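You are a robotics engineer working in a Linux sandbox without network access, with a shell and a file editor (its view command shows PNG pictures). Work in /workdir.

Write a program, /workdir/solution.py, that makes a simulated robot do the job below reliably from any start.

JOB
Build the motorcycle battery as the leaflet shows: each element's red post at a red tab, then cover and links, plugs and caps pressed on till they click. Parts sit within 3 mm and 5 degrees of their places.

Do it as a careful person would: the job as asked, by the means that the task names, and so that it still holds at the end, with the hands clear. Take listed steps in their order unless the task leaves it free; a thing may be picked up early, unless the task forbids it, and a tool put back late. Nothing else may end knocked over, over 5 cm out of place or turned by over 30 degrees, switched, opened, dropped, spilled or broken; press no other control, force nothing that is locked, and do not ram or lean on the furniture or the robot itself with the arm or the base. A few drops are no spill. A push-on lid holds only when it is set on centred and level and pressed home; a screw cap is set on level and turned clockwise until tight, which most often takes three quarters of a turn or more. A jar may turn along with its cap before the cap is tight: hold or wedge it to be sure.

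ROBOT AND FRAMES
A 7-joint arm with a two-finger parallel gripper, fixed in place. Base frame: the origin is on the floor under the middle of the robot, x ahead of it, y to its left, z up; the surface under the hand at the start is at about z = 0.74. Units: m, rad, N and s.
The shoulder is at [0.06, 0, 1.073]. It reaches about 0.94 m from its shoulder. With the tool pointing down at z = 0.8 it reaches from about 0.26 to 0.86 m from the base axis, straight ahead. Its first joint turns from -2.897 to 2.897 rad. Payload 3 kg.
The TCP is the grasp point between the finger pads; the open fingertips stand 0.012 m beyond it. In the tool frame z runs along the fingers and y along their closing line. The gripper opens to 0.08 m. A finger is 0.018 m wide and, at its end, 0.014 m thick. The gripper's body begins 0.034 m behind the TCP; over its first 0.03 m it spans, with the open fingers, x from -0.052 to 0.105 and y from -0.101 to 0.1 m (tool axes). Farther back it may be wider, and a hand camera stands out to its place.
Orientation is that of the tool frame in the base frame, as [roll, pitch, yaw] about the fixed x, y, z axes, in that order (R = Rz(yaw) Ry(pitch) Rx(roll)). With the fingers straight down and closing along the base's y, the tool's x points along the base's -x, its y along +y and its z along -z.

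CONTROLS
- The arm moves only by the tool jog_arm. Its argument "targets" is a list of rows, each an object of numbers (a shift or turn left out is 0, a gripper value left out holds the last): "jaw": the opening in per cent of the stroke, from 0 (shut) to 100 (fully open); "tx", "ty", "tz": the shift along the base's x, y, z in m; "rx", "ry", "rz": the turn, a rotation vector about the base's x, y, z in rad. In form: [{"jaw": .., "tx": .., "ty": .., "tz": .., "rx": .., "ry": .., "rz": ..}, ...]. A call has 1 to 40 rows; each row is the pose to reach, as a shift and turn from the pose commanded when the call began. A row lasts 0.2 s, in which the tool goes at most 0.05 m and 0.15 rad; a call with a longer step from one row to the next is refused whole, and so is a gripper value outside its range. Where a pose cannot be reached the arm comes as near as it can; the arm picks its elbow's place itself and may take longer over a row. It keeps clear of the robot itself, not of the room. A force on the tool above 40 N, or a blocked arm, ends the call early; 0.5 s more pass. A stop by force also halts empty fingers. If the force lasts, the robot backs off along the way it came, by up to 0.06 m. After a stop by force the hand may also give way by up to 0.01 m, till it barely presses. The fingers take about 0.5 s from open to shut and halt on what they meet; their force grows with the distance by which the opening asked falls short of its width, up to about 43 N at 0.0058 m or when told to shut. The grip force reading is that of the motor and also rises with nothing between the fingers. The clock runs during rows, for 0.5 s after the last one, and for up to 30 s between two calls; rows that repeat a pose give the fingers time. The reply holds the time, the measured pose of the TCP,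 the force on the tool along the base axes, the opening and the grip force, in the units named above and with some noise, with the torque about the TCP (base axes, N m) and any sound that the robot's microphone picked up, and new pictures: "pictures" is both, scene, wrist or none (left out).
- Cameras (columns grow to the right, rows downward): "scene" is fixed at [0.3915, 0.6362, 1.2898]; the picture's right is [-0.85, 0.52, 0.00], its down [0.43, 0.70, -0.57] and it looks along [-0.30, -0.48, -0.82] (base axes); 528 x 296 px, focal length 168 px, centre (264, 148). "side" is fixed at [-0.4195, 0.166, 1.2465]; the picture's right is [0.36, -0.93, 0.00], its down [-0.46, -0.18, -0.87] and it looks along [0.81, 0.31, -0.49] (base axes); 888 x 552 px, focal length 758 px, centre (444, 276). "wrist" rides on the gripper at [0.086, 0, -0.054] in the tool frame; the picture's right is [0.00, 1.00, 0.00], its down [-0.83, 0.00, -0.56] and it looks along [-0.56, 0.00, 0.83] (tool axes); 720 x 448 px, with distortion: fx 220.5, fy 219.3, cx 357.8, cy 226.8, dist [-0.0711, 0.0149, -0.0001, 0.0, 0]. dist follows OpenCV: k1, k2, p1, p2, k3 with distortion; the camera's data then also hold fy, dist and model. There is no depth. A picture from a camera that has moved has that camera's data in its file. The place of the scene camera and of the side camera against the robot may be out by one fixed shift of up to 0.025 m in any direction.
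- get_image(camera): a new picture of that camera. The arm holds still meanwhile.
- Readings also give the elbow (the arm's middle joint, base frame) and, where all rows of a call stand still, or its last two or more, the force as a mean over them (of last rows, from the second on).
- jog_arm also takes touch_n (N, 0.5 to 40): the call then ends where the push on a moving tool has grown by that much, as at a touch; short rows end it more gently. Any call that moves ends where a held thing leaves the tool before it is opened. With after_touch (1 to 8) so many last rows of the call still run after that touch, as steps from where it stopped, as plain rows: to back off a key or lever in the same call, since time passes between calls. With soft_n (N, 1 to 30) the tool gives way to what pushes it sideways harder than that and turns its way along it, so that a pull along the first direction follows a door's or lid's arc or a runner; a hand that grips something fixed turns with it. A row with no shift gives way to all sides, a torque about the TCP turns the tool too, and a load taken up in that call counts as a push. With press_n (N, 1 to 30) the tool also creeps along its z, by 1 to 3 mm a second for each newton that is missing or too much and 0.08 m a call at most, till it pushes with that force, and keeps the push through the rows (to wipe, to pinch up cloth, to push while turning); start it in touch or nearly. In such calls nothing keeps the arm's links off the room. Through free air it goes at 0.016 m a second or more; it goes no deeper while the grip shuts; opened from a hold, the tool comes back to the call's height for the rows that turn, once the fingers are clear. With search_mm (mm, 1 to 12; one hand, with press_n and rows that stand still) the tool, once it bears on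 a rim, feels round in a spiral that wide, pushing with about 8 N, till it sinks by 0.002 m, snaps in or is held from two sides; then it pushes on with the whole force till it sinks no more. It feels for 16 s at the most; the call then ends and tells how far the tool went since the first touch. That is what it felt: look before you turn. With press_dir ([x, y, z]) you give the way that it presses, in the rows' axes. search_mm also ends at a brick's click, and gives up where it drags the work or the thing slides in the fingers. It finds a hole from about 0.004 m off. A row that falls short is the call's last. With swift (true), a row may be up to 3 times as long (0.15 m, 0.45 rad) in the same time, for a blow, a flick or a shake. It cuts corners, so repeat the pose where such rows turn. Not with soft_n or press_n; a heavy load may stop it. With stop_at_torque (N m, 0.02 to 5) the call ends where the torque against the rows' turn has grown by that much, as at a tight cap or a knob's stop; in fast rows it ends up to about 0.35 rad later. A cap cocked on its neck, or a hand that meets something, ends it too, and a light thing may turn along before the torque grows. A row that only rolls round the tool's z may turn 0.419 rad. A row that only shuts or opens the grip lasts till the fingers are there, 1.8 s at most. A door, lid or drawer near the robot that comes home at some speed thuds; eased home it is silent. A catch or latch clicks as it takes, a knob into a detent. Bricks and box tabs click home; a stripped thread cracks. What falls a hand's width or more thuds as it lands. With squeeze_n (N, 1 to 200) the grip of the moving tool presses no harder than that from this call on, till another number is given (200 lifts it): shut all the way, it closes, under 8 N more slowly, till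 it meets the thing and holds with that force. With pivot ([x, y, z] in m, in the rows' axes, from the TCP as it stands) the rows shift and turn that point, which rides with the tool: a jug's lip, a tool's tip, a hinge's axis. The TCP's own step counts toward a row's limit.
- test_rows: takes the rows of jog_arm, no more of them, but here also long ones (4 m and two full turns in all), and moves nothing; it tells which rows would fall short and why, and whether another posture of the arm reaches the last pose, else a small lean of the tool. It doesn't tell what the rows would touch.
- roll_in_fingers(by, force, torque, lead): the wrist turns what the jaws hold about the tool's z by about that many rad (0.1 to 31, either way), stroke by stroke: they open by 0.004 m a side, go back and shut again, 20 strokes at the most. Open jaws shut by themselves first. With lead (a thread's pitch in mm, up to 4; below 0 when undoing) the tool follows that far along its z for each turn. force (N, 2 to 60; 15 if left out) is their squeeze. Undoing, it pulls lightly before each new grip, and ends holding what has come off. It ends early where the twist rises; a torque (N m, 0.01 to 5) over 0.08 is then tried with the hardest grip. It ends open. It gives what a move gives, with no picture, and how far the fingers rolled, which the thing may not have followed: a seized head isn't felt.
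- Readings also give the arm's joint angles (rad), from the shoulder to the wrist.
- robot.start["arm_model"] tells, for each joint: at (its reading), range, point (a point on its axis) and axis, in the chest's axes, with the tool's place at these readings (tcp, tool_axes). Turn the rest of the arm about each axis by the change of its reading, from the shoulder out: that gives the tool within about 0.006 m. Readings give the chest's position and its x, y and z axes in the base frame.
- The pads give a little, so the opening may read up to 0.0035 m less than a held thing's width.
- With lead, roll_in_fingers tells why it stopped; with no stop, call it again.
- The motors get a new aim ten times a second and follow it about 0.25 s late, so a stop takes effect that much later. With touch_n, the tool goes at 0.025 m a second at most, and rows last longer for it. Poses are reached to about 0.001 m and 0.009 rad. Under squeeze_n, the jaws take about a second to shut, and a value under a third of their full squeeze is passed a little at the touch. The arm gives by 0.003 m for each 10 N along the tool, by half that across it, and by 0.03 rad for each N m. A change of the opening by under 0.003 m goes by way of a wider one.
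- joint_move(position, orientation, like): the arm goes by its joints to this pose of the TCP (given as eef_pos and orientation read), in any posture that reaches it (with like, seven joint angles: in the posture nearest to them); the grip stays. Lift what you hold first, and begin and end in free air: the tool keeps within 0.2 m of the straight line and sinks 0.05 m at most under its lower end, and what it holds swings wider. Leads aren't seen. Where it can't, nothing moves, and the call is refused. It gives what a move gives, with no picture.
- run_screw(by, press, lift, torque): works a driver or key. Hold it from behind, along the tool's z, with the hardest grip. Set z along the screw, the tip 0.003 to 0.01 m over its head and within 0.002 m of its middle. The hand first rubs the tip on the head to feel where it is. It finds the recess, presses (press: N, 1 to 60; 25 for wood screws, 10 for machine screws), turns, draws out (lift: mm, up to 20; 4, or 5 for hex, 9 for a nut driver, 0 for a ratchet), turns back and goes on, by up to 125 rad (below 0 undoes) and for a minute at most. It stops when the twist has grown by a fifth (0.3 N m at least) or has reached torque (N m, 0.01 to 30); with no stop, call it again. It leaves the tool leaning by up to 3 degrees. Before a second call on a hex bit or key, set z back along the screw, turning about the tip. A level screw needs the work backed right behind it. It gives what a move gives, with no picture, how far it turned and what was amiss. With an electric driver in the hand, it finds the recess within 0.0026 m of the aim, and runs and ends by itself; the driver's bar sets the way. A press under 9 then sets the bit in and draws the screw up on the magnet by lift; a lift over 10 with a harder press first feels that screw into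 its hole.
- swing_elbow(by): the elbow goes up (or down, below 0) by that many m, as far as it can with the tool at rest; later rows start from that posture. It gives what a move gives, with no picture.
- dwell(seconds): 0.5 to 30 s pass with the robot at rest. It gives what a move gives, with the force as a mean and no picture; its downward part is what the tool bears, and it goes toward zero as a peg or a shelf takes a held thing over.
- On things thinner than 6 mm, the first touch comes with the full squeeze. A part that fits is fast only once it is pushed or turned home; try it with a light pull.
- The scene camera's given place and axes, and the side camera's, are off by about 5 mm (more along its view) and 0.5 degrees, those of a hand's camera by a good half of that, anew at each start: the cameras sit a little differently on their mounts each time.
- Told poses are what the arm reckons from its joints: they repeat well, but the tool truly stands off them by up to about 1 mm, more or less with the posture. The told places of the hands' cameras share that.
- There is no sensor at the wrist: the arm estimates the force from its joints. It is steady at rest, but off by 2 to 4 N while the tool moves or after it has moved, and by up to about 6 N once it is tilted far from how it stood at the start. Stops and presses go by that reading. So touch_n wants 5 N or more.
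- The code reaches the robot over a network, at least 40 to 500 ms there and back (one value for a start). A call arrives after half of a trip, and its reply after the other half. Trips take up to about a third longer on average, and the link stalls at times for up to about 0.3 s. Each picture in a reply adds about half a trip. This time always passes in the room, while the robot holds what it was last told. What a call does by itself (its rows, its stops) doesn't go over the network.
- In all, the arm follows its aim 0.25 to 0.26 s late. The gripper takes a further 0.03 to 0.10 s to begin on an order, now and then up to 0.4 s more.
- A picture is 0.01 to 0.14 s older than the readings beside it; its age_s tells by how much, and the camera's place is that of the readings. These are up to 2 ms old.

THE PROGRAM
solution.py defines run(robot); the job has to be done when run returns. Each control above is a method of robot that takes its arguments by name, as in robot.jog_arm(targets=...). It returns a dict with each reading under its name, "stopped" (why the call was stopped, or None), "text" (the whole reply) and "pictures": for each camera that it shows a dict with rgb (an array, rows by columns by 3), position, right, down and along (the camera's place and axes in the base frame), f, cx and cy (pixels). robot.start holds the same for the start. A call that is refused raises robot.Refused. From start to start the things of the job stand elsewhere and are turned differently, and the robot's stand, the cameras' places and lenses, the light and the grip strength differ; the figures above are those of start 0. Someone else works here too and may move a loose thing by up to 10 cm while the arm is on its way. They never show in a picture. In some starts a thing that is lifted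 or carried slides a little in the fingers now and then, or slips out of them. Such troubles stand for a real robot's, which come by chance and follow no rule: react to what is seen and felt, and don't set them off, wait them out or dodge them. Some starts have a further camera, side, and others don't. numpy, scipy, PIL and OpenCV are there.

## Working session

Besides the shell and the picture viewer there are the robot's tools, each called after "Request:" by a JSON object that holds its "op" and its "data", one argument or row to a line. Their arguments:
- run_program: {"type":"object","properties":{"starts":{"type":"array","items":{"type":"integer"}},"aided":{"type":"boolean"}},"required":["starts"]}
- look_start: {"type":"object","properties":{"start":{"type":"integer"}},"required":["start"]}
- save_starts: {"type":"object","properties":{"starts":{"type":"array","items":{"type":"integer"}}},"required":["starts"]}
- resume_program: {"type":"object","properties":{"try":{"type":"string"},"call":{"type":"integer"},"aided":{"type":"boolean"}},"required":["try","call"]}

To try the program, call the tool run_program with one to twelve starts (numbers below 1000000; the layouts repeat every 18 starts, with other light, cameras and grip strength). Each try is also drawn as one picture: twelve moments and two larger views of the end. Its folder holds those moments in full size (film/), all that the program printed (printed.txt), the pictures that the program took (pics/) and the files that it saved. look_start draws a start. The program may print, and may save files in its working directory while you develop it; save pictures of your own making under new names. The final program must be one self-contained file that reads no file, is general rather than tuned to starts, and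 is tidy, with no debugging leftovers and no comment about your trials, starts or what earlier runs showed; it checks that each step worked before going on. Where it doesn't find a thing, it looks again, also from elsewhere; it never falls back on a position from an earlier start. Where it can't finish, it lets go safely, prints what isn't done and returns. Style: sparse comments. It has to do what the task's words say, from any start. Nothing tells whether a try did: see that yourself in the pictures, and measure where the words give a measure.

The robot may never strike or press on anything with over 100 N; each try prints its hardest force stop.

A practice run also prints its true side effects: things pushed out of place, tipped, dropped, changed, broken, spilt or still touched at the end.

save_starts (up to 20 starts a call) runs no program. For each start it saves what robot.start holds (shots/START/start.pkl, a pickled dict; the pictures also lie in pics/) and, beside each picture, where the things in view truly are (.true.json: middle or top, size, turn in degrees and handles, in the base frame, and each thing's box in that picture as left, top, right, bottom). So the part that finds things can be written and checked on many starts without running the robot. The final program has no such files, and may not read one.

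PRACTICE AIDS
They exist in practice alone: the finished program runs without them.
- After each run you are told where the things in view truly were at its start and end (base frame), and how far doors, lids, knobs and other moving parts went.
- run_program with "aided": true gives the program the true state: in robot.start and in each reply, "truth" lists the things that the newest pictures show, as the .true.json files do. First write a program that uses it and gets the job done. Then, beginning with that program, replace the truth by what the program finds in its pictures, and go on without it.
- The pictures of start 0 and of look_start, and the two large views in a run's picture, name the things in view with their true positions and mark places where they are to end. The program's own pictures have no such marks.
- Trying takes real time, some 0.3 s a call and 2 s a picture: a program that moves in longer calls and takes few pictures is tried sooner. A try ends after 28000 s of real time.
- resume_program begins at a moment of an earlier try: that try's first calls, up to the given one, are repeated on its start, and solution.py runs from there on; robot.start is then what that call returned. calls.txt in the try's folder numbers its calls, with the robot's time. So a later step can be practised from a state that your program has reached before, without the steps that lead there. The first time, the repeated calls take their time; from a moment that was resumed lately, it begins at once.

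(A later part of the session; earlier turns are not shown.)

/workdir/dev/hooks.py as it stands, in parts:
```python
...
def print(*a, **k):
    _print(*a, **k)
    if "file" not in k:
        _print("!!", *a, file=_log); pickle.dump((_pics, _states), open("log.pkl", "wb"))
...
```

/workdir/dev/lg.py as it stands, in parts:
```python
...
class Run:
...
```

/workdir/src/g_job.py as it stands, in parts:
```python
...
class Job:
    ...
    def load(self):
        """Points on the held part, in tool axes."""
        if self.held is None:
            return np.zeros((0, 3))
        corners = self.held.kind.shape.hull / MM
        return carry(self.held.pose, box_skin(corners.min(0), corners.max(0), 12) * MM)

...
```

View /workdir/runs/011_start6/film.png

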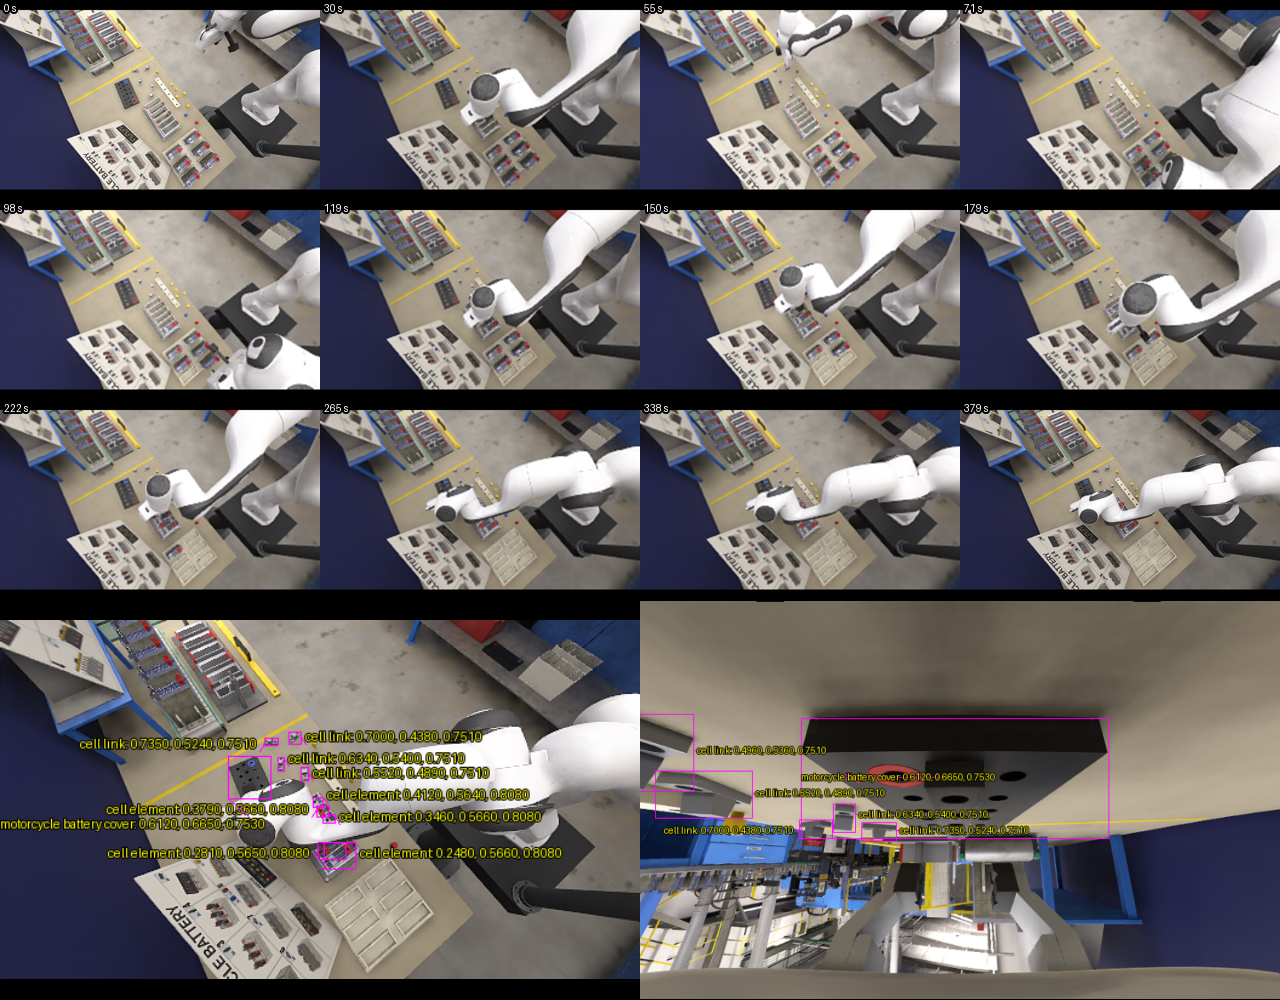

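```bash
cd /workdir && cat > /tmp/a.py <<'E'
exec(open('/workdir/dev/lg.py').read())
st=pickle.load(open('shots/0/start.pkl','rb')); print(st.keys()); M=st['arm_model']; print(M)
R=Run('011_start6'); l=R.pics[124]; print({k:v for k,v in l.items() if k not in('pictures','text')})
E
python3 /tmp/a.py | cut -c1-2500; grep -i cover all_truth.txt | cut -c1-200 | head -20
```

```text
dict_keys(['stopped', 'text', 'time', 'eef_pos', 'orientation', 'wrist_force', 'wrist_torque', 'width', 'grasp_force', 'joint angles', 'elbow', 'chest position', 'chest axes', 'pictures', 'arm_model'])
{'at': [1.25489, -0.32271, 0.01885, 2.41379, 0.00698, 1.05051, 1.26938], 'range': [[-2.86234, 2.86234], [-1.72788, 1.72788], [-2.86234, 2.86234], [0.10472, 3.03687], [-2.86234, 2.86234], [-0.57596, 3.12414], [-3.64774, 2.07694]], 'point': [[0.06, 0.0, 0.0], [0.06, 0.0, 0.0], [0.0289, -0.0952, 0.2997], [0.0517, -0.0204, 0.3258], [0.1622, 0.3371, 0.2065], [0.1622, 0.3371, 0.2065], [0.1884, 0.4211, 0.0995]], 'axis': [[0.0, 0.0, 1.0], [-0.9505, 0.3106, 0.0], [-0.0985, -0.3014, 0.9484], [-0.9559, 0.2936, -0.006], [0.2576, 0.8285, -0.4972], [-0.9549, 0.2969, 0.0001], [-0.0001, -0.0001, -1.0]], 'slides': [False, False, False, False, False, False, False], 'tcp': [0.1883, 0.4211, -0.0005], 'tool_axes': [[-1.0, 0.0, 0.0001], [0.0, 1.0, -0.0001], [-0.0001, -0.0001, -1.0]]}
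{'stopped': None, 'time': 264.8, 'eef_pos': [0.5457, 0.6741, 0.8517], 'orientation': [3.135, 0.7, 3.007], 'wrist_force': [-1.4, -0.2, 1.4], 'wrist_torque': [-0.04, -0.04, 0.05], 'width': 0.0797, 'grasp_force': 0.1, 'joint angles': [1.117, 1.133, -0.133, 0.967, -0.698, 0.894, 1.616], 'elbow': [0.21, 0.2838, 1.1332], "joints allow a turn about the tool's z of": [0.524, -5.236], 'chest position': [-0.0, 0.0, 1.073], 'chest axes': [[1.0, 0.0, 0.0], [0.0, 1.0, 0.0], [0.0, 0.0, 1.0]], 'n': 124}
   motorcycle battery cover [0.604, 0.588, 0.753] [0.209, 0.109, 0.026] 4.0 0 [0.74, 0.766] {}
   motorcycle battery cover [0.822, 0.06, 0.753] [0.209, 0.109, 0.026] -51.0 0 [0.74, 0.766] {}
   motorcycle battery cover [0.849, 0.041, 0.753] [0.209, 0.109, 0.026] -66.0 0 [0.74, 0.766] {}
   motorcycle battery cover [0.579, 0.663, 0.753] [0.209, 0.109, 0.026] 2.0 0 [0.74, 0.766] {}
   motorcycle battery cover [0.919, 0.135, 0.753] [0.209, 0.109, 0.026] -45.0 0 [0.74, 0.766] {}
   motorcycle battery cover [0.601, 0.594, 0.753] [0.209, 0.109, 0.026] 3.0 0 [0.74, 0.766] {}
   motorcycle battery cover [0.612, 0.665, 0.753] [0.209, 0.109, 0.026] -8.0 0 [0.74, 0.766] {}
   motorcycle battery cover [0.905, 0.067, 0.753] [0.209, 0.109, 0.026] -31.0 0 [0.74, 0.766] {}
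   motorcycle battery cover [0.909, 0.125, 0.753] [0.209, 0.109, 0.026] -78.0 0 [0.74, 0.766] {}
   motorcycle battery cover [0.644, 0.635, 0.753] [0.209, 0.109, 0.026] 3.0 0 [0.74, 0.766] {}
   motorcycle battery cover [0.605, 0.645, 0.753] [0.209, 0.109, 0.026] 0.0 0 [0.74, 0.766] {}
   motorcycle battery cover [0.655, 0.657, 0.753] [0.209, 0.109, 0.026] 6.0 0 [0.74, 0.766] {}
   motorcycle battery cover [0.583, 0.695, 0.753] [0.209, 0.109, 0.026] 1.0 0 [0.74, 0.766] {}
   motorcycle battery cover [0.885, 0.05, 0.753] [0.209, 0.109, 0.026] -59.0 0 [0.74, 0.766] {}
   motorcycle battery cover [0.631, 0.62, 0.753] [0.209, 0.109, 0.026] -15.0 0 [0.74, 0.766] {}
   motorcycle battery cover [0.879, 0.096, 0.753] [0.209, 0.109, 0.026] -43.0 0 [0.74, 0.766] {}
   motorcycle battery cover [0.884, 0.288, 0.753] [0.209, 0.109, 0.026] -22.0 0 [0.74, 0.766] {}
   motorcycle battery cover [0.615, 0.645, 0.753] [0.209, 0.109, 0.026] 14.0 0 [0.74, 0.766] {}
```

```bash
cd /workdir && ls && wc -l src/*.py && cat src/a_geom.py src/b_models.py
```

```text
__pycache__
all_truth.txt
build.sh
dev
pics
runs
shots
solution.py
src
start0
tools_list.py
tools_list2.py
  178 src/a_geom.py
  169 src/b_models.py
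  247 src/c_vision.py
  312 src/d_world.py
   99 src/e_arm.py
  195 src/f_plan.py
  337 src/g_job.py
 1537 total
"""Builds the motorcycle battery of the leaflet, by the hand's camera and by touch.

The bench frame has its origin on the table under the middle of the case, x along the case and y away from the robot.
"""
import copy
import itertools
from dataclasses import dataclass, field
from functools import cached_property, lru_cache

import cv2
import numpy as np
from scipy.spatial.transform import Rotation

MM = 0.001
UP = np.array([0.0, 0.0, 1.0])
TABLE = 0.74


class Trouble(Exception):
    """A step did not go as planned."""


# ---------------------------------------------------------------- poses

def pose(position=(0, 0, 0), rotvec=(0, 0, 0)):
    T = np.eye(4)
    T[:3, :3] = cv2.Rodrigues(np.array(rotvec, float))[0]
    T[:3, 3] = position
    return T


def shift(x=0.0, y=0.0, z=0.0):
    """A shift given in mm."""
    return pose(np.array([x, y, z]) * MM)


def turn(axis, degrees):
    return pose(rotvec=np.radians(degrees) * np.eye(3)["xyz".index(axis)])


def pointing(heading, tilt=0):
    """The tool pointing down, with its camera looking toward the heading and lowered by the tilt."""
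    return turn("z", heading) @ turn("y", 180 - tilt)


def inverse(T):
    return np.linalg.inv(T)


def carry(T, points):
    """Points moved by a pose, or by each of a stack of poses."""
    return points @ np.swapaxes(T[..., :3, :3], -1, -2) + (T[:3, 3] if T.ndim == 2 else T[:, None, :3, 3])


def rotvec(T):
    return Rotation.from_matrix(T[:3, :3]).as_rotvec()


def angle_between(A, B):
    return np.degrees(np.linalg.norm(rotvec(inverse(A) @ B)))


def distance(A, B):
    return np.linalg.norm(A[:3, 3] - B[:3, 3])


def bearing(v):
    return np.degrees(np.arctan2(v[1], v[0]))


def unit(v):
    v = np.asarray(v, float)
    return v / np.maximum(np.linalg.norm(v, axis=-1, keepdims=True), 1e-12)


def nudge(T, d):
    """T shifted by d[:3] and turned about its own origin by d[3:], both along the outer axes."""
    moved = pose(rotvec=d[3:]) @ T
    moved[:3, 3] = T[:3, 3] + d[:3]
    return moved


def grid(*axes):
    return np.stack(np.meshgrid(*axes, indexing="ij"), -1).reshape(-1, len(axes)).astype(float)


# ---------------------------------------------------------------- solid models (built in mm)

def rectangle(length, width, z, x=0.0, y=0.0):
    return np.array([[x + sx * length / 2, y + sy * width / 2, z]
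                     for sx, sy in ((-1, -1), (1, -1), (1, 1), (-1, 1))])


def circle(diameter, z, x=0.0, y=0.0, sides=24):
    a = np.arange(sides) * 2 * np.pi / sides
    return np.c_[x + diameter / 2 * np.cos(a), y + diameter / 2 * np.sin(a), np.full(sides, float(z))]


class Shape:
    """Convex solids, and the edges that a picture of them shows.

    A cue names the colour that an edge has on its inner side; edges without one aren't looked for.
    """

    def __init__(self, spacing=2.03):
        self.spacing = spacing
        self.solids, self.corners, self.bores, self.rows, self.cues = [], [], [], [], []

    def edge(self, a, b, face, other, cue, crease):
        count = max(1, round(np.linalg.norm(b - a) / self.spacing))
        for t in (np.arange(count) + 0.5) / count:
            self.rows.append(np.r_[(a + t * (b - a)) * MM, unit(b - a), face, other, crease])
            self.cues.append(cue)

    def solid(self, low, high, cue=None, creases=False, rims=(True, True)):
        """The hull of two level polygons, one above the other."""
        following = np.roll(np.arange(len(low)), -1)
        sides = unit(np.cross(low[following] - low, high - low))
        normals = np.vstack([sides, UP, -UP])
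        on_face = np.vstack([low, high[0], low[0]])
        self.solids.append((normals, np.sum(normals * on_face, 1) * MM, cue))
        self.corners.append(np.vstack([low, high]) * MM)
        for i, j in enumerate(following if cue else ()):
            self.edge(low[j], high[j], sides[i], sides[j], cue, False)
            if rims[0]:
                self.edge(low[j], low[i], -UP, sides[i], cue, False)
            if rims[1]:
                self.edge(high[i], high[j], UP, sides[i], cue, creases)
        return self

    def box(self, length, width, z0, z1, x=0.0, y=0.0, **options):
        return self.solid(rectangle(length, width, z0, x, y), rectangle(length, width, z1, x, y), **options)

    def cone(self, d0, d1, z0, z1, x=0.0, y=0.0, **options):
        return self.solid(circle(d0, z0, x, y), circle(d1, z1, x, y), **options)

    def mark(self, a, b, cue, normal=UP):
        """A line on a face; the cue lies to the left of the way from a to b."""
        self.edge(np.array(a, float), np.array(b, float), normal, 0 * UP, cue, False)
        return self

    def outline(self, points, cue):
        for a, b in zip(points, np.roll(points, -1, 0)):
            self.mark(a, b, cue)
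        return self

    def bore(self, diameter, z, x, y=0.0):
        self.bores.append(circle(diameter, z, x, y, 16) * MM)
        return self.outline(circle(diameter, z, x, y, 16), "dark")

    def done(self):
        rows = np.array(self.rows).reshape(-1, 13)
        self.points, self.along, self.face, self.other = (rows[:, i:i + 3] for i in (0, 3, 6, 9))
        self.crease, self.cues = rows[:, 12] > 0, np.array(self.cues)
        self.hull = np.vstack(self.corners)
        self.middle = (self.hull.min(0) + self.hull.max(0)) / 2
        self.radius = np.linalg.norm(self.hull - self.middle, axis=1).max()
        return self

    def hides(self, eye, points, margin=-0.2 * MM, only=None):
        """Which sight lines from the eye to the points (own axes) pass through the shape."""
        hidden = np.zeros(len(points), bool)
        rays = points - eye
        t = np.clip(rays @ (self.middle - eye) / np.sum(rays * rays, 1), 0, 1)
        near = np.flatnonzero(np.linalg.norm(eye + t[:, None] * rays - self.middle, axis=1) < self.radius + abs(margin))
        for normals, offsets, cue in self.solids:
            if not len(near) or only not in (None, cue):
                continue
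            rate = rays[near] @ normals.T
            t = (offsets + margin - normals @ eye) / np.where(np.abs(rate) < 1e-12, 1e-12, rate)
            enter = np.where(rate <= -1e-12, t, 0).max(1)
            leave = np.where(rate > -1e-12, t, 1).min(1)
            hidden[near] |= enter < np.minimum(leave, 1)
        return hidden

    def clearance(self, points):
        """About how far each point (own axes) is outside the shape."""
        return np.min([(points @ normals.T - offsets).max(-1) for normals, offsets, _ in self.solids], 0)


# ---------------------------------------------------------------- the things (origin under the middle)

CELLS = (np.arange(6) - 2.5) * 33
POST = 26
RIM = 105
STRIP_TOP = 13
OPEN_TO_TAKE, OPEN_TO_LEAVE, WIDE_OPEN = 12, 5.5, 80
STRIP_HOLES = (np.arange(6) - 2.5) * 45


def case_shape():
    shape = Shape(4.03).box(201, 101, 0, RIM).outline(rectangle(201, 101, RIM), "light")
    for x in CELLS:
        shape.outline(rectangle(30, 95, RIM, x), "dark")
    return shape.done()


def element_shape():
    shape = Shape().box(23.1, 91.3, 0, 78.4).box(17, 93, 0, 82.5)
    for side in (-1, 1):
        normal, x, y = np.array([side, 0.0, 0.0]), side * 11.55, side * 45.65
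        shape.mark((x, -y, 0), (x, y, 0), "either", normal)
        shape.mark((x, y, 12), (x, y, 78.4), "dark", normal).mark((x, -y, 78.4), (x, -y, 12), "dark", normal)
        for a, b in ((-44, -36), (-16, 16), (36, 44)):
            shape.mark((x, side * a, 78.4), (x, side * b, 78.4), "blue", normal)
    for y, cue in ((-POST, "red"), (POST, None)):
        shape.box(25.9, 15.6, 83.7, 90.8, y=y, cue=cue)
        shape.cone(8.7, 8.7, 90.8, 107.6, y=y, cue=cue, rims=(False, False))
        shape.cone(8.7, 4.4, 107.6, 113, y=y, cue=cue, rims=(False, True))
    return shape.outline(rectangle(25.9, 15.6, 90.8, y=POST), "either").done()


def cover_shape():
    shape = Shape(3.03).box(209, 109, 0, 15, cue="dark").box(196, 22, 15, 26, cue="dark", creases=True)
    shape.outline(circle(25, 15, CELLS[0], -POST), "red").outline(circle(25, 15, CELLS[-1], -POST), "blue")
    for x in CELLS:
        for y, z in ((-POST, 15), (0, 26), (POST, 15)):
            shape.bore(12, z, x, y)
    return shape.done()


def link_shape():
    shape = Shape(1.53).box(49.6, 16.8, 0, 7.6, cue="grey", creases=True)
    shape.solid(rectangle(20, 16.8, 7.6), rectangle(13, 16.8, 23), cue="grey", creases=True, rims=(False, True))
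    return shape.bore(11.5, 7.6, -16.5).bore(11.5, 7.6, 16.5).done()


def plug_shape():
    shape = Shape(1.53).cone(9, 9, 0, 8.7, cue="yellow", rims=(True, False)).cone(18.3, 18.3, 8.7, 24.9, cue="yellow")
    return shape.cone(18.3, 16, 24.9, 27, cue="yellow", rims=(False, True)).done()


def cap_shape(colour):
    return Shape(1.53).cone(19, 19, 0, 22.7, cue=colour).cone(19, 15, 22.7, 26, cue=colour, rims=(False, True)).done()


def strip_shape():
    shape = Shape(4.03).box(260, 32, 0, STRIP_TOP).outline(rectangle(260, 32, STRIP_TOP), "light")
    for x in STRIP_HOLES:
        shape.bore(12, STRIP_TOP, x)
    return shape.done()


def leaflet_shape():
    """A board that leans back on its stand, with its origin in the middle of its lower edge."""
    shape = Shape(12.03).solid(rectangle(430, 170, 0, y=85), rectangle(430, 12, 255, y=164))
    normal = unit([0, -255, 158])
    shape.mark((-213, 0, 1), (213, 0, 1), "light", normal)
    shape.mark((213, 0, 1), (213, 79, 128), "light", normal).mark((-213, 79, 128), (-213, 0, 1), "light", normal)
    return shape.done()


CASE, STRIP, LEAFLET = case_shape(), strip_shape(), leaflet_shape()
NEST = Shape().box(254, 152, 0, 9).box(222, 122, 0, 26).done()
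POCKET = Shape().box(50, 120, -5, 14).done()
NEXT_STATION = Shape().box(200, 700, 0, 150, x=640, y=100).done()


@lru_cache(None)
def hand_shape(opening):
    """What the hand hides from its own camera (tool axes), at an opening in whole mm."""
    shape = Shape().box(44, 204, -70, -34)
    for side in (-1, 1):
        inner = side * opening / 2
        shape.box(19, 15, -9, 12.5, y=inner + side * 7).box(22, 27, -35, -22, y=inner + side * 14)
        shape.solid(rectangle(22, 16, -22, y=inner + side * 19), rectangle(20, 12, -8, y=inner + side * 9))
    return shape.done()


def box_skin(low, high, step):
    """Points on the faces of a box."""
    axes = [np.linspace(a, b, 1 + int(np.ceil((b - a) / step))) for a, b in zip(low, high)]
    points = grid(*axes)
    return points[np.any(np.isclose(points, low) | np.isclose(points, high), 1)]


@lru_cache(None)
def hand_points(shut, opened):
    """Points on the hand (tool axes) while its jaws move between two openings, and which of them are fingertips."""
    a, b = shut / 2, opened / 2
    pad = box_skin((-9, a, -8), (9, b + 14, 12), 7)
    finger = np.vstack([pad, box_skin((-10, a + 6, -34), (10, b + 27, -18), 11)])
    rest = np.vstack([box_skin((-22, -101, -34), (22, 101, -34), 12), box_skin((-31, -102, -90), (31, 102, -48), 16),
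                      box_skin((-52, -18, -86), (-31, 18, -46), 12), box_skin((64, -22, -88), (110, 22, -66), 12),
                      box_skin((40, -22, -58), (96, 22, -46), 12), box_skin((-45, -45, -150), (45, 45, -100), 30)])
    points = np.vstack([finger, finger * [1, -1, 1], rest])
    return points * MM, points[:, 2] > -9


@dataclass(eq=False)
class Kind:
    """A sort of part, with the ways it may rest, be held and be set in (mm, degrees).

    Each grip gives the heading of the tool on the part, the part's width there, places for the TCP and a cost.
    """
    name: str
    shape: Shape
    grips: list
    angles: range
    spins: range
    entry: float
    cue: str = None
    clicks: bool = False

    @cached_property
    def rests(self):
        """Groups of poses on a level surface: upright, upside down and on its side."""
        def resting(R):
            corners = carry(R, self.shape.hull)
            return pose(-np.r_[carry(R, self.shape.middle)[:2], corners[:, 2].min()]) @ R
        yaws = range(0, 180, 12) if len(self.spins) == 2 else [0]
        return [[turn("z", yaw) @ resting(turn("x", roll)) for yaw in span]
                for roll, span in ((0, yaws), (180, yaws), (90, range(0, 360, 15)))]

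    @cached_property
    def grasps(self):
        """Tool poses on the part that give the pads enough hold, with the width and a cost for each."""
        groups = []
        for heading, width, holds, extra in self.grips:
            poses = np.array([turn("z", heading) @ shift(x, 0, z) @ pointing(0, angle)
                              for x, z in holds for angle in self.angles])
            pad = grid(np.arange(-8, 9), [width / 2 - 0.5], np.arange(-7, 12)) * MM
            hand = hand_points(width + 2, width + OPEN_TO_TAKE)[0]
            contact = np.array([np.sum(self.shape.clearance(carry(G, pad)) < 0) for G in poses])
            contact = contact * [self.shape.clearance(carry(G, hand)).min() > 0.5 * MM for G in poses]
            contact = contact / contact.max()
            aside = np.linalg.norm(poses[:, :2, 3], axis=1) / MM
            cost = extra + 2 * (1 - contact) + (aside / 70) ** 2 + aside / 100
            good = contact > (0.25 if extra else 0.45)
            groups.append((poses[good], np.full(good.sum(), width), cost[good]))
        return tuple(np.concatenate(column) for column in zip(*groups))


ALL_ROUND = range(-180, 180, 5)
SMALL_HOLDS = np.vstack([grid([0], [24.5, 26, 27.5]), grid([-7.5, 7.5], [10, 17, 22])])
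END_HOLDS = np.vstack([grid([0], [13.5, 15, 16.5]), grid([-7.5, 7.5], [4, 10, 16])])
RIB_HOLDS = grid([-80, -66, -45, -20, 0, 20, 45, 66, 80], [28, 29.5, 31])
ELEMENT = Kind("element", element_shape(), [(heading, 60.7, [(0, 107)], 0) for heading in (0, 180)],
               range(1), range(1), 93)
COVER = Kind("cover", cover_shape(), [(heading, 22, RIB_HOLDS, 0) for heading in (0, 180)],
             range(-30, 50, 5), range(1), 26)
LINK = Kind("link", link_shape(), [(0, 16.8, SMALL_HOLDS, 0), (90, 49.6, END_HOLDS, 2)],
            ALL_ROUND, range(0, 360, 180), 11, "grey")
PLUG = Kind("plug", plug_shape(), [(0, 18.3, SMALL_HOLDS, 0)], ALL_ROUND, range(0, 360, 10), 9, "yellow", clicks=True)
RED_CAP, BLUE_CAP = (Kind(f"{colour} cap", cap_shape(colour), [(0, 19, SMALL_HOLDS, 0)], ALL_ROUND, range(0, 360, 10),
                          11, colour, clicks=True) for colour in ("red", "blue"))
SMALL_KINDS = (PLUG, RED_CAP, BLUE_CAP, LINK)
```

```bash
cd /workdir && cat src/e_arm.py src/f_plan.py
```

```text
# ---------------------------------------------------------------- the arm

SHOULDER = np.array([0.06, 0.0, 1.073])
MIDDLE_ROLL = 45


def tool_pose(reply):
    return pose(reply["eef_pos"], Rotation.from_euler("xyz", reply["orientation"]).as_rotvec())


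def attitude(T):
    """A tool pose as position, lean and heading; the heading lies within the range of the last joint."""
    lean = unit(np.cross(-UP, T[:3, 2])) * np.arccos(np.clip(-T[2, 2], -1, 1))
    middle = bearing(T[:3, 3] - SHOULDER) + MIDDLE_ROLL
    heading = (bearing((pose(rotvec=-lean) @ T)[:3, 0]) - middle) % 360 - 180 + middle
    return np.r_[T[:3, 3], lean, np.radians(heading)]


def between(A, B, stride=40 * MM, swing=0.13):
    """Tool poses from A (left out) to B, with a short first and last step."""
    a, b = attitude(A), attitude(B)
    length = max(np.linalg.norm(b[:3] - a[:3]) / stride, (np.linalg.norm(b[3:6] - a[3:6]) + abs(b[6] - a[6])) / swing)
    steps = np.r_[0.5, np.ones(max(0, int(np.ceil(length)) - 1)), 0.5] if length > 0.5 else np.ones(1)
    ways = a + np.outer(np.cumsum(steps) / steps.sum(), b - a)
    return [pose(way[:3], way[3:6]) @ pointing(np.degrees(way[6])) for way in ways]


class Arm:
    def __init__(self, robot):
        self.robot, self.clicked = robot, 0
        self.note(robot.start)

    def note(self, reply):
        self.reply, self.pose, self.width = reply, tool_pose(reply), reply["width"]
        self.clicked += self.heard("snap") - self.heard("pop")

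    def rows(self, poses):
        rows, turned = [], np.zeros(3)
        for T in poses:
            short = rotvec(T @ inverse(self.pose))
            turned = min(short, short - 2 * np.pi * unit(short), key=lambda way: np.linalg.norm(way - turned))
            move = np.r_[T[:3, 3] - self.pose[:3, 3], turned]
            rows.append(dict(zip(("tx", "ty", "tz", "rx", "ry", "rz"), move.tolist())))
        return rows

    def send(self, poses, opening=None, **options):
        jaw = {} if opening is None else {"jaw": float(np.clip(100 * opening / WIDE_OPEN, 0, 100))}
        try:
            self.note(self.robot.jog_arm(targets=[{**row, **jaw} for row in self.rows(poses)], **options))
        except self.robot.Refused as refusal:
            raise Trouble(f"a move was refused: {refusal}") from refusal

    def move(self, *goals, stride=40 * MM, opening=None, look=False):
        """Go through free air by way of the goals, resting a moment at each."""
        goals = list(goals)
        while goals:
            poses, last = [], self.pose
            while goals:
                leg = between(last, goals[0], stride) + goals[:1]
                fitting = list(itertools.takewhile(lambda T: angle_between(self.pose, T) < 160, leg))[:40 - len(poses)]
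                poses += fitting
                if len(fitting) < len(leg):
                    break
                last = goals.pop(0)
            self.send(poses, opening, **({"pictures": "wrist"} if look and not goals else {}))
            if self.reply["stopped"] or distance(self.pose, poses[-1]) > 10 * MM:
                raise Trouble(f"the arm stopped short: {self.reply['stopped']}")

    def settle(self, goal, opening=None):
        """Go straight across and then straight down to a pose close by, to within a fraction of a mm."""
        self.move(pose(UP * max(0, self.pose[2, 3] - goal[2, 3])) @ goal, goal, stride=20 * MM, opening=opening)
        for _ in range(2):
            if np.linalg.norm((self.pose - goal)[:2, 3]) > 0.6 * MM or angle_between(self.pose, goal) > 0.7:
                self.move(goal)

    def lower(self, depth, force, stride, up=UP):
        """Go down until a touch; tells whether there was one."""
        floor = self.pose[2, 3] - depth
        while self.pose[2, 3] > floor + stride:
            left = self.pose[2, 3] - floor
            drops = np.minimum(stride * np.arange(1, 1 + min(40, int(np.ceil(left / stride)))), left)
            self.send([pose(-up * drop) @ self.pose for drop in drops], touch_n=force)
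            if self.reply["stopped"] or drops[-1] == left:
                break
        return bool(self.reply["stopped"])

    def grip(self, opening):
        self.send([self.pose] * 3, opening)

    def heard(self, sound):
        return str(self.reply.get("heard", "")).count(sound)

    def can_reach(self, *goals):
        poses, last = [], self.pose
        for goal in goals:
            poses, last = poses + between(last, goal, 0.2, 0.7), goal
        return "every row is in reach" in self.robot.test_rows(targets=self.rows(poses))["text"]


# ---------------------------------------------------------------- choosing grasps

MARGINS = np.array([1.5, 3, 5, 8, 12]) * MM
CROWDING = (np.inf, 2, 1, 0.6, 0.3)
REGRASP_COST = 6


def wrist_of(tools):
    """About where the arm's wrist is for each tool pose, and how far the last joint is from its middle."""
    x, y, z, tcp = np.moveaxis(tools[:, :3], -1, 0)
    flange = tcp - 0.2064 * z
    forearm = unit(unit((flange - SHOULDER) * [1, 1, 0]) - 0.3 * UP)
    offset = unit(forearm - z * np.sum(forearm * z, 1, keepdims=True))
    roll = np.degrees(np.arctan2(-np.sum(offset * y, 1), -np.sum(offset * x, 1)))
    return flange - 0.088 * offset, (roll - MIDDLE_ROLL + 180) % 360 - 180


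class Terrain:
    """Height maps of the bench, grown sideways by each of the margins. A pose that clears them can rise straight up."""

    LOW, SIZE = np.array([-650, -520]), np.array([1400, 970])
    WRIST = 0.065 * unit(grid([-2, -1, 0, 1, 2], [-2, -1, 0, 1, 2], [-1.5]))

    def __init__(self, world, but=None):
        self.back = inverse(world.bench)
        self.heights = np.zeros((len(MARGINS), *self.SIZE), np.float32)
        for heights, margin in zip(self.heights, MARGINS):
            heights[:, :int(world.front_edge - margin / MM - self.LOW[1])] = -0.1
        for shape, T in world.bodies(but):
            for (normals, offsets, _), corners in zip(shape.solids, shape.corners):
                self.add(self.back @ T, normals, offsets, corners)

    def add(self, T, normals, offsets, corners):
        normals = normals @ T[:3, :3].T
        offsets = offsets + normals @ T[:3, 3]
        corners = carry(T, corners)[:, :2] / MM - self.LOW
        x0, y0 = np.clip(corners.min(0) - 17, 0, self.SIZE - 1).astype(int)
        x1, y1 = np.clip(corners.max(0) + 19, 1, self.SIZE).astype(int)
        cells = (grid(range(x0, x1), range(y0, y1)) + self.LOW) * MM
        rise = np.where(np.abs(normals[:, 2]) < 1e-3, 1e-3, normals[:, 2])[:, None]
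        planes = ((offsets[:, None] - normals[:, :2] @ cells.T) / rise).astype(np.float32)
        up = rise[:, 0] > 0
        for heights, margin in zip(self.heights, MARGINS):
            grown = planes + (margin * np.linalg.norm(normals[:, :2], axis=1, keepdims=True) / rise).astype(np.float32)
            top = grown[up].min(0)
            top = np.where(top >= grown[~up].max(0), top, -1).reshape(x1 - x0, y1 - y0)
            np.maximum(heights[x0:x1, y0:y1], top, out=heights[x0:x1, y0:y1])

    def locate(self, tools, points):
        """The map cells under points that ride with the tool and under the wrist, and their heights."""
        wrist = carry(self.back, wrist_of(tools)[0])[:, None] + self.WRIST
        placed = carry((self.back @ tools).astype(np.float32), points.astype(np.float32))
        placed = np.concatenate([placed, wrist.astype(np.float32)], 1)
        x, y = (np.clip(placed[..., i] / MM + (0.5 - int(self.LOW[i])), 0, self.SIZE[i] - 1).astype(np.int32)
                for i in (0, 1))
        return x * int(self.SIZE[1]) + y, placed[..., 2]

    def crowding(self, tools, shut, opened):
        """A cost for how near the hand comes to things; infinite where it would touch."""
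        points, tips = hand_points(shut, opened)
        cells, z = self.locate(tools, points)
        cost = np.zeros(len(tools))
        for heights, margin, penalty in zip(self.heights, MARGINS, CROWDING):
            room = np.r_[np.where(tips, 0.7 * MM, margin + 2 * MM), np.full(len(self.WRIST), margin)]
            free = np.flatnonzero(np.isfinite(cost))
            cost[free[np.any(z[free] - heights.take(cells[free]) < room.astype(np.float32), 1)]] += penalty
        return cost

    def lift(self, tools, load, floor=0.0):
        """How far each tool pose has to rise for the open hand and its load to pass well over everything."""
        points = np.vstack([hand_points(0, WIDE_OPEN)[0], load])
        cells, z = self.locate(np.array(tools), points)
        return np.max(np.maximum(self.heights[-1].take(cells), floor) + 10 * MM - z, 1)

    def is_bare(self, x, y, radius):
        x0, y0 = np.array([x, y]).astype(int) - radius - self.LOW
        return self.heights[0, x0:x0 + 2 * radius, y0:y0 + 2 * radius].max() <= 0


@dataclass
class Move:
    """Taking a part with one grasp and setting it down; pick and place are tool poses."""
    cost: float
    grasp: np.ndarray
    width: float
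    pick: np.ndarray
    place: np.ndarray
    final: bool


class Planner:
    def __init__(self, world, arm):
        self.world, self.arm = world, arm
        self.unreachable = []

    def strain(self, tools):
        """A cost for how near the arm comes to its limits; infinite beyond them."""
        wrist, roll = wrist_of(tools)
        stretch = np.linalg.norm(wrist - SHOULDER, axis=1)
        beside = np.linalg.norm((wrist - SHOULDER)[:, :2], axis=1)
        cost = (np.maximum(stretch - 0.66, 0) / 0.03) ** 2 + (roll / 150) ** 4 + (np.maximum(0.3 - beside, 0) / 0.05) ** 2
        cost[(stretch > 0.714) | (beside < 0.2) | (np.abs(roll) > 155)] = np.inf
        for T in self.unreachable:
            alike = np.sum(tools[:, :3, :3] * T[:3, :3], (1, 2)) > 1 + 2 * np.cos(np.radians(9))
            cost[alike & (np.linalg.norm(tools[:, :3, 3] - T[:3, 3], axis=1) < 12 * MM)] = np.inf
        return cost

    def confirm(self, tool):
        """Ask the robot whether it reaches a pose from above, and remember if it doesn't."""
        if self.arm.can_reach(shift(z=80) @ tool, tool):
            return True
        self.unreachable.append(tool)
        return False

    def options(self, kind, T, terrain, opening, wanted=True, steepest=56, stay=False):
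        """For each grasp, the best tool pose on a part at T and its cost."""
        grasps, widths, _ = kind.grasps
        tools = (T @ np.array([turn("z", spin) for spin in kind.spins]))[None] @ grasps[:, None]
        tilt = np.degrees(np.arccos(np.clip(-tools[..., 2, 2], -1, 1)))
        level = np.abs(tools[..., 2, 1]) < (0.09 if kind.cue else 0.5)
        cost = np.where((tilt < steepest) & level & np.reshape(wanted, (-1, 1)), (tilt / 22) ** 2, np.inf)
        usable = np.isfinite(cost)
        cost[usable] += self.strain(tools[usable])
        for width in set(widths):
            usable = np.isfinite(cost) & (widths == width)[:, None]
            if usable.any():
                cost[usable] += terrain.crowding(tools[usable], width, width + opening)
        if stay:
            cost += 0.1 * (3 - np.sum(tools[..., :3, :3] * self.arm.pose[:3, :3], (-2, -1)))
        best = np.arange(len(cost)), cost.argmin(1)
        return cost[best], tools[best]

    def stopovers(self, kind, terrain):
        """Rest poses on bare spots near the front of the table."""
        poses = []
        upright, lying = kind.rests[0][::4], kind.rests[2][::2]
        rows = ((35, upright), (80, upright), (140, upright)) if kind is LINK else ((30, upright), (60, lying))
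        for inset, rests in rows:
            y = self.world.front_edge + inset
            bare = [x for x in range(-360, 400, 20) if terrain.is_bare(x, y, 38)]
            for x in bare[::max(1, len(bare) // 5)]:
                poses += [self.world.bench @ shift(x, y) @ rest for rest in rests]
        return poses

    def cheapest(self, things, seat):
        """The best move toward the seat for any of the things, by way of the table where one grasp won't do."""
        kind = things[0].kind
        grasps, widths, holding = kind.grasps
        seating, places = self.options(kind, seat, Terrain(self.world), OPEN_TO_LEAVE, steepest=31 if kind.cue else 50)
        terrains = [Terrain(self.world, thing) for thing in things]
        moves = []
        for thing, terrain in zip(things, terrains):
            taking, picks = self.options(kind, thing.pose, terrain, OPEN_TO_TAKE, np.isfinite(seating), stay=True)
            total = taking + holding + seating
            g = total.argmin()
            moves.append((Move(total[g], grasps[g], widths[g], picks[g], places[g], True), thing))
        if kind.cue and min(move.cost for move, _ in moves) > seating.min() + REGRASP_COST + 3:
            everything = Terrain(self.world)
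            spots = [self.options(kind, T, everything, OPEN_TO_TAKE) for T in self.stopovers(kind, everything)]
            costs = np.array([cost for cost, _ in spots]).reshape(-1, len(grasps))
            onward = np.min(costs + holding + seating, 1, initial=np.inf) + REGRASP_COST
            hops = np.array([np.min(costs + cost + holding, 1) for cost in costs]).reshape(len(costs), -1)
            for _ in range(2):
                onward = np.minimum(onward, np.min(hops + onward, 1, initial=np.inf) + REGRASP_COST)
            for thing, terrain in zip(things, terrains) if spots else ():
                taking, picks = self.options(kind, thing.pose, terrain, OPEN_TO_TAKE, stay=True)
                total = taking + holding + costs + onward[:, None]
                s, g = np.unravel_index(total.argmin(), total.shape)
                moves.append((Move(total[s, g], grasps[g], widths[g], picks[g], spots[s][1][g], False), thing))
        return min(moves, key=lambda option: option[0].cost)

    def plan(self, things, seat):
        for _ in range(10):
            move, thing = self.cheapest(things, seat)
            if not np.isfinite(move.cost):
                break
            if self.confirm(move.pick) and self.confirm(move.place):
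                return move, thing
        raise Trouble(f"no way was found to bring the {things[0].kind.name} to its place")

    def vantage(self, point, mount, heading=90, away=0.23):
        """A tool pose from which the camera sees a point from near above, looking about along a bench heading."""
        terrain = Terrain(self.world)
        choices = grid(range(-180, 180, 15), (-25, -15, -5, 5, 15, 25))
        heading = heading + bearing(self.world.bench[:3, 0])
        behind = pose(-carry(mount, away * UP))
        tools = np.array([pose(point) @ pointing(heading + swing, tilt) @ behind for swing, tilt in choices])
        tools[:, 2, 3] += np.maximum(terrain.lift(tools, np.zeros((0, 3)), 30 * MM), 0)
        cost = self.strain(tools) + (choices[:, 0] / 45) ** 2 + ((choices[:, 1] + 25) / 30) ** 2
        for tool in tools[np.argsort(cost)[:min(8, np.isfinite(cost).sum())]]:
            if self.arm.can_reach(tool):
                return tool
        raise Trouble("no place to look from is in reach")
```

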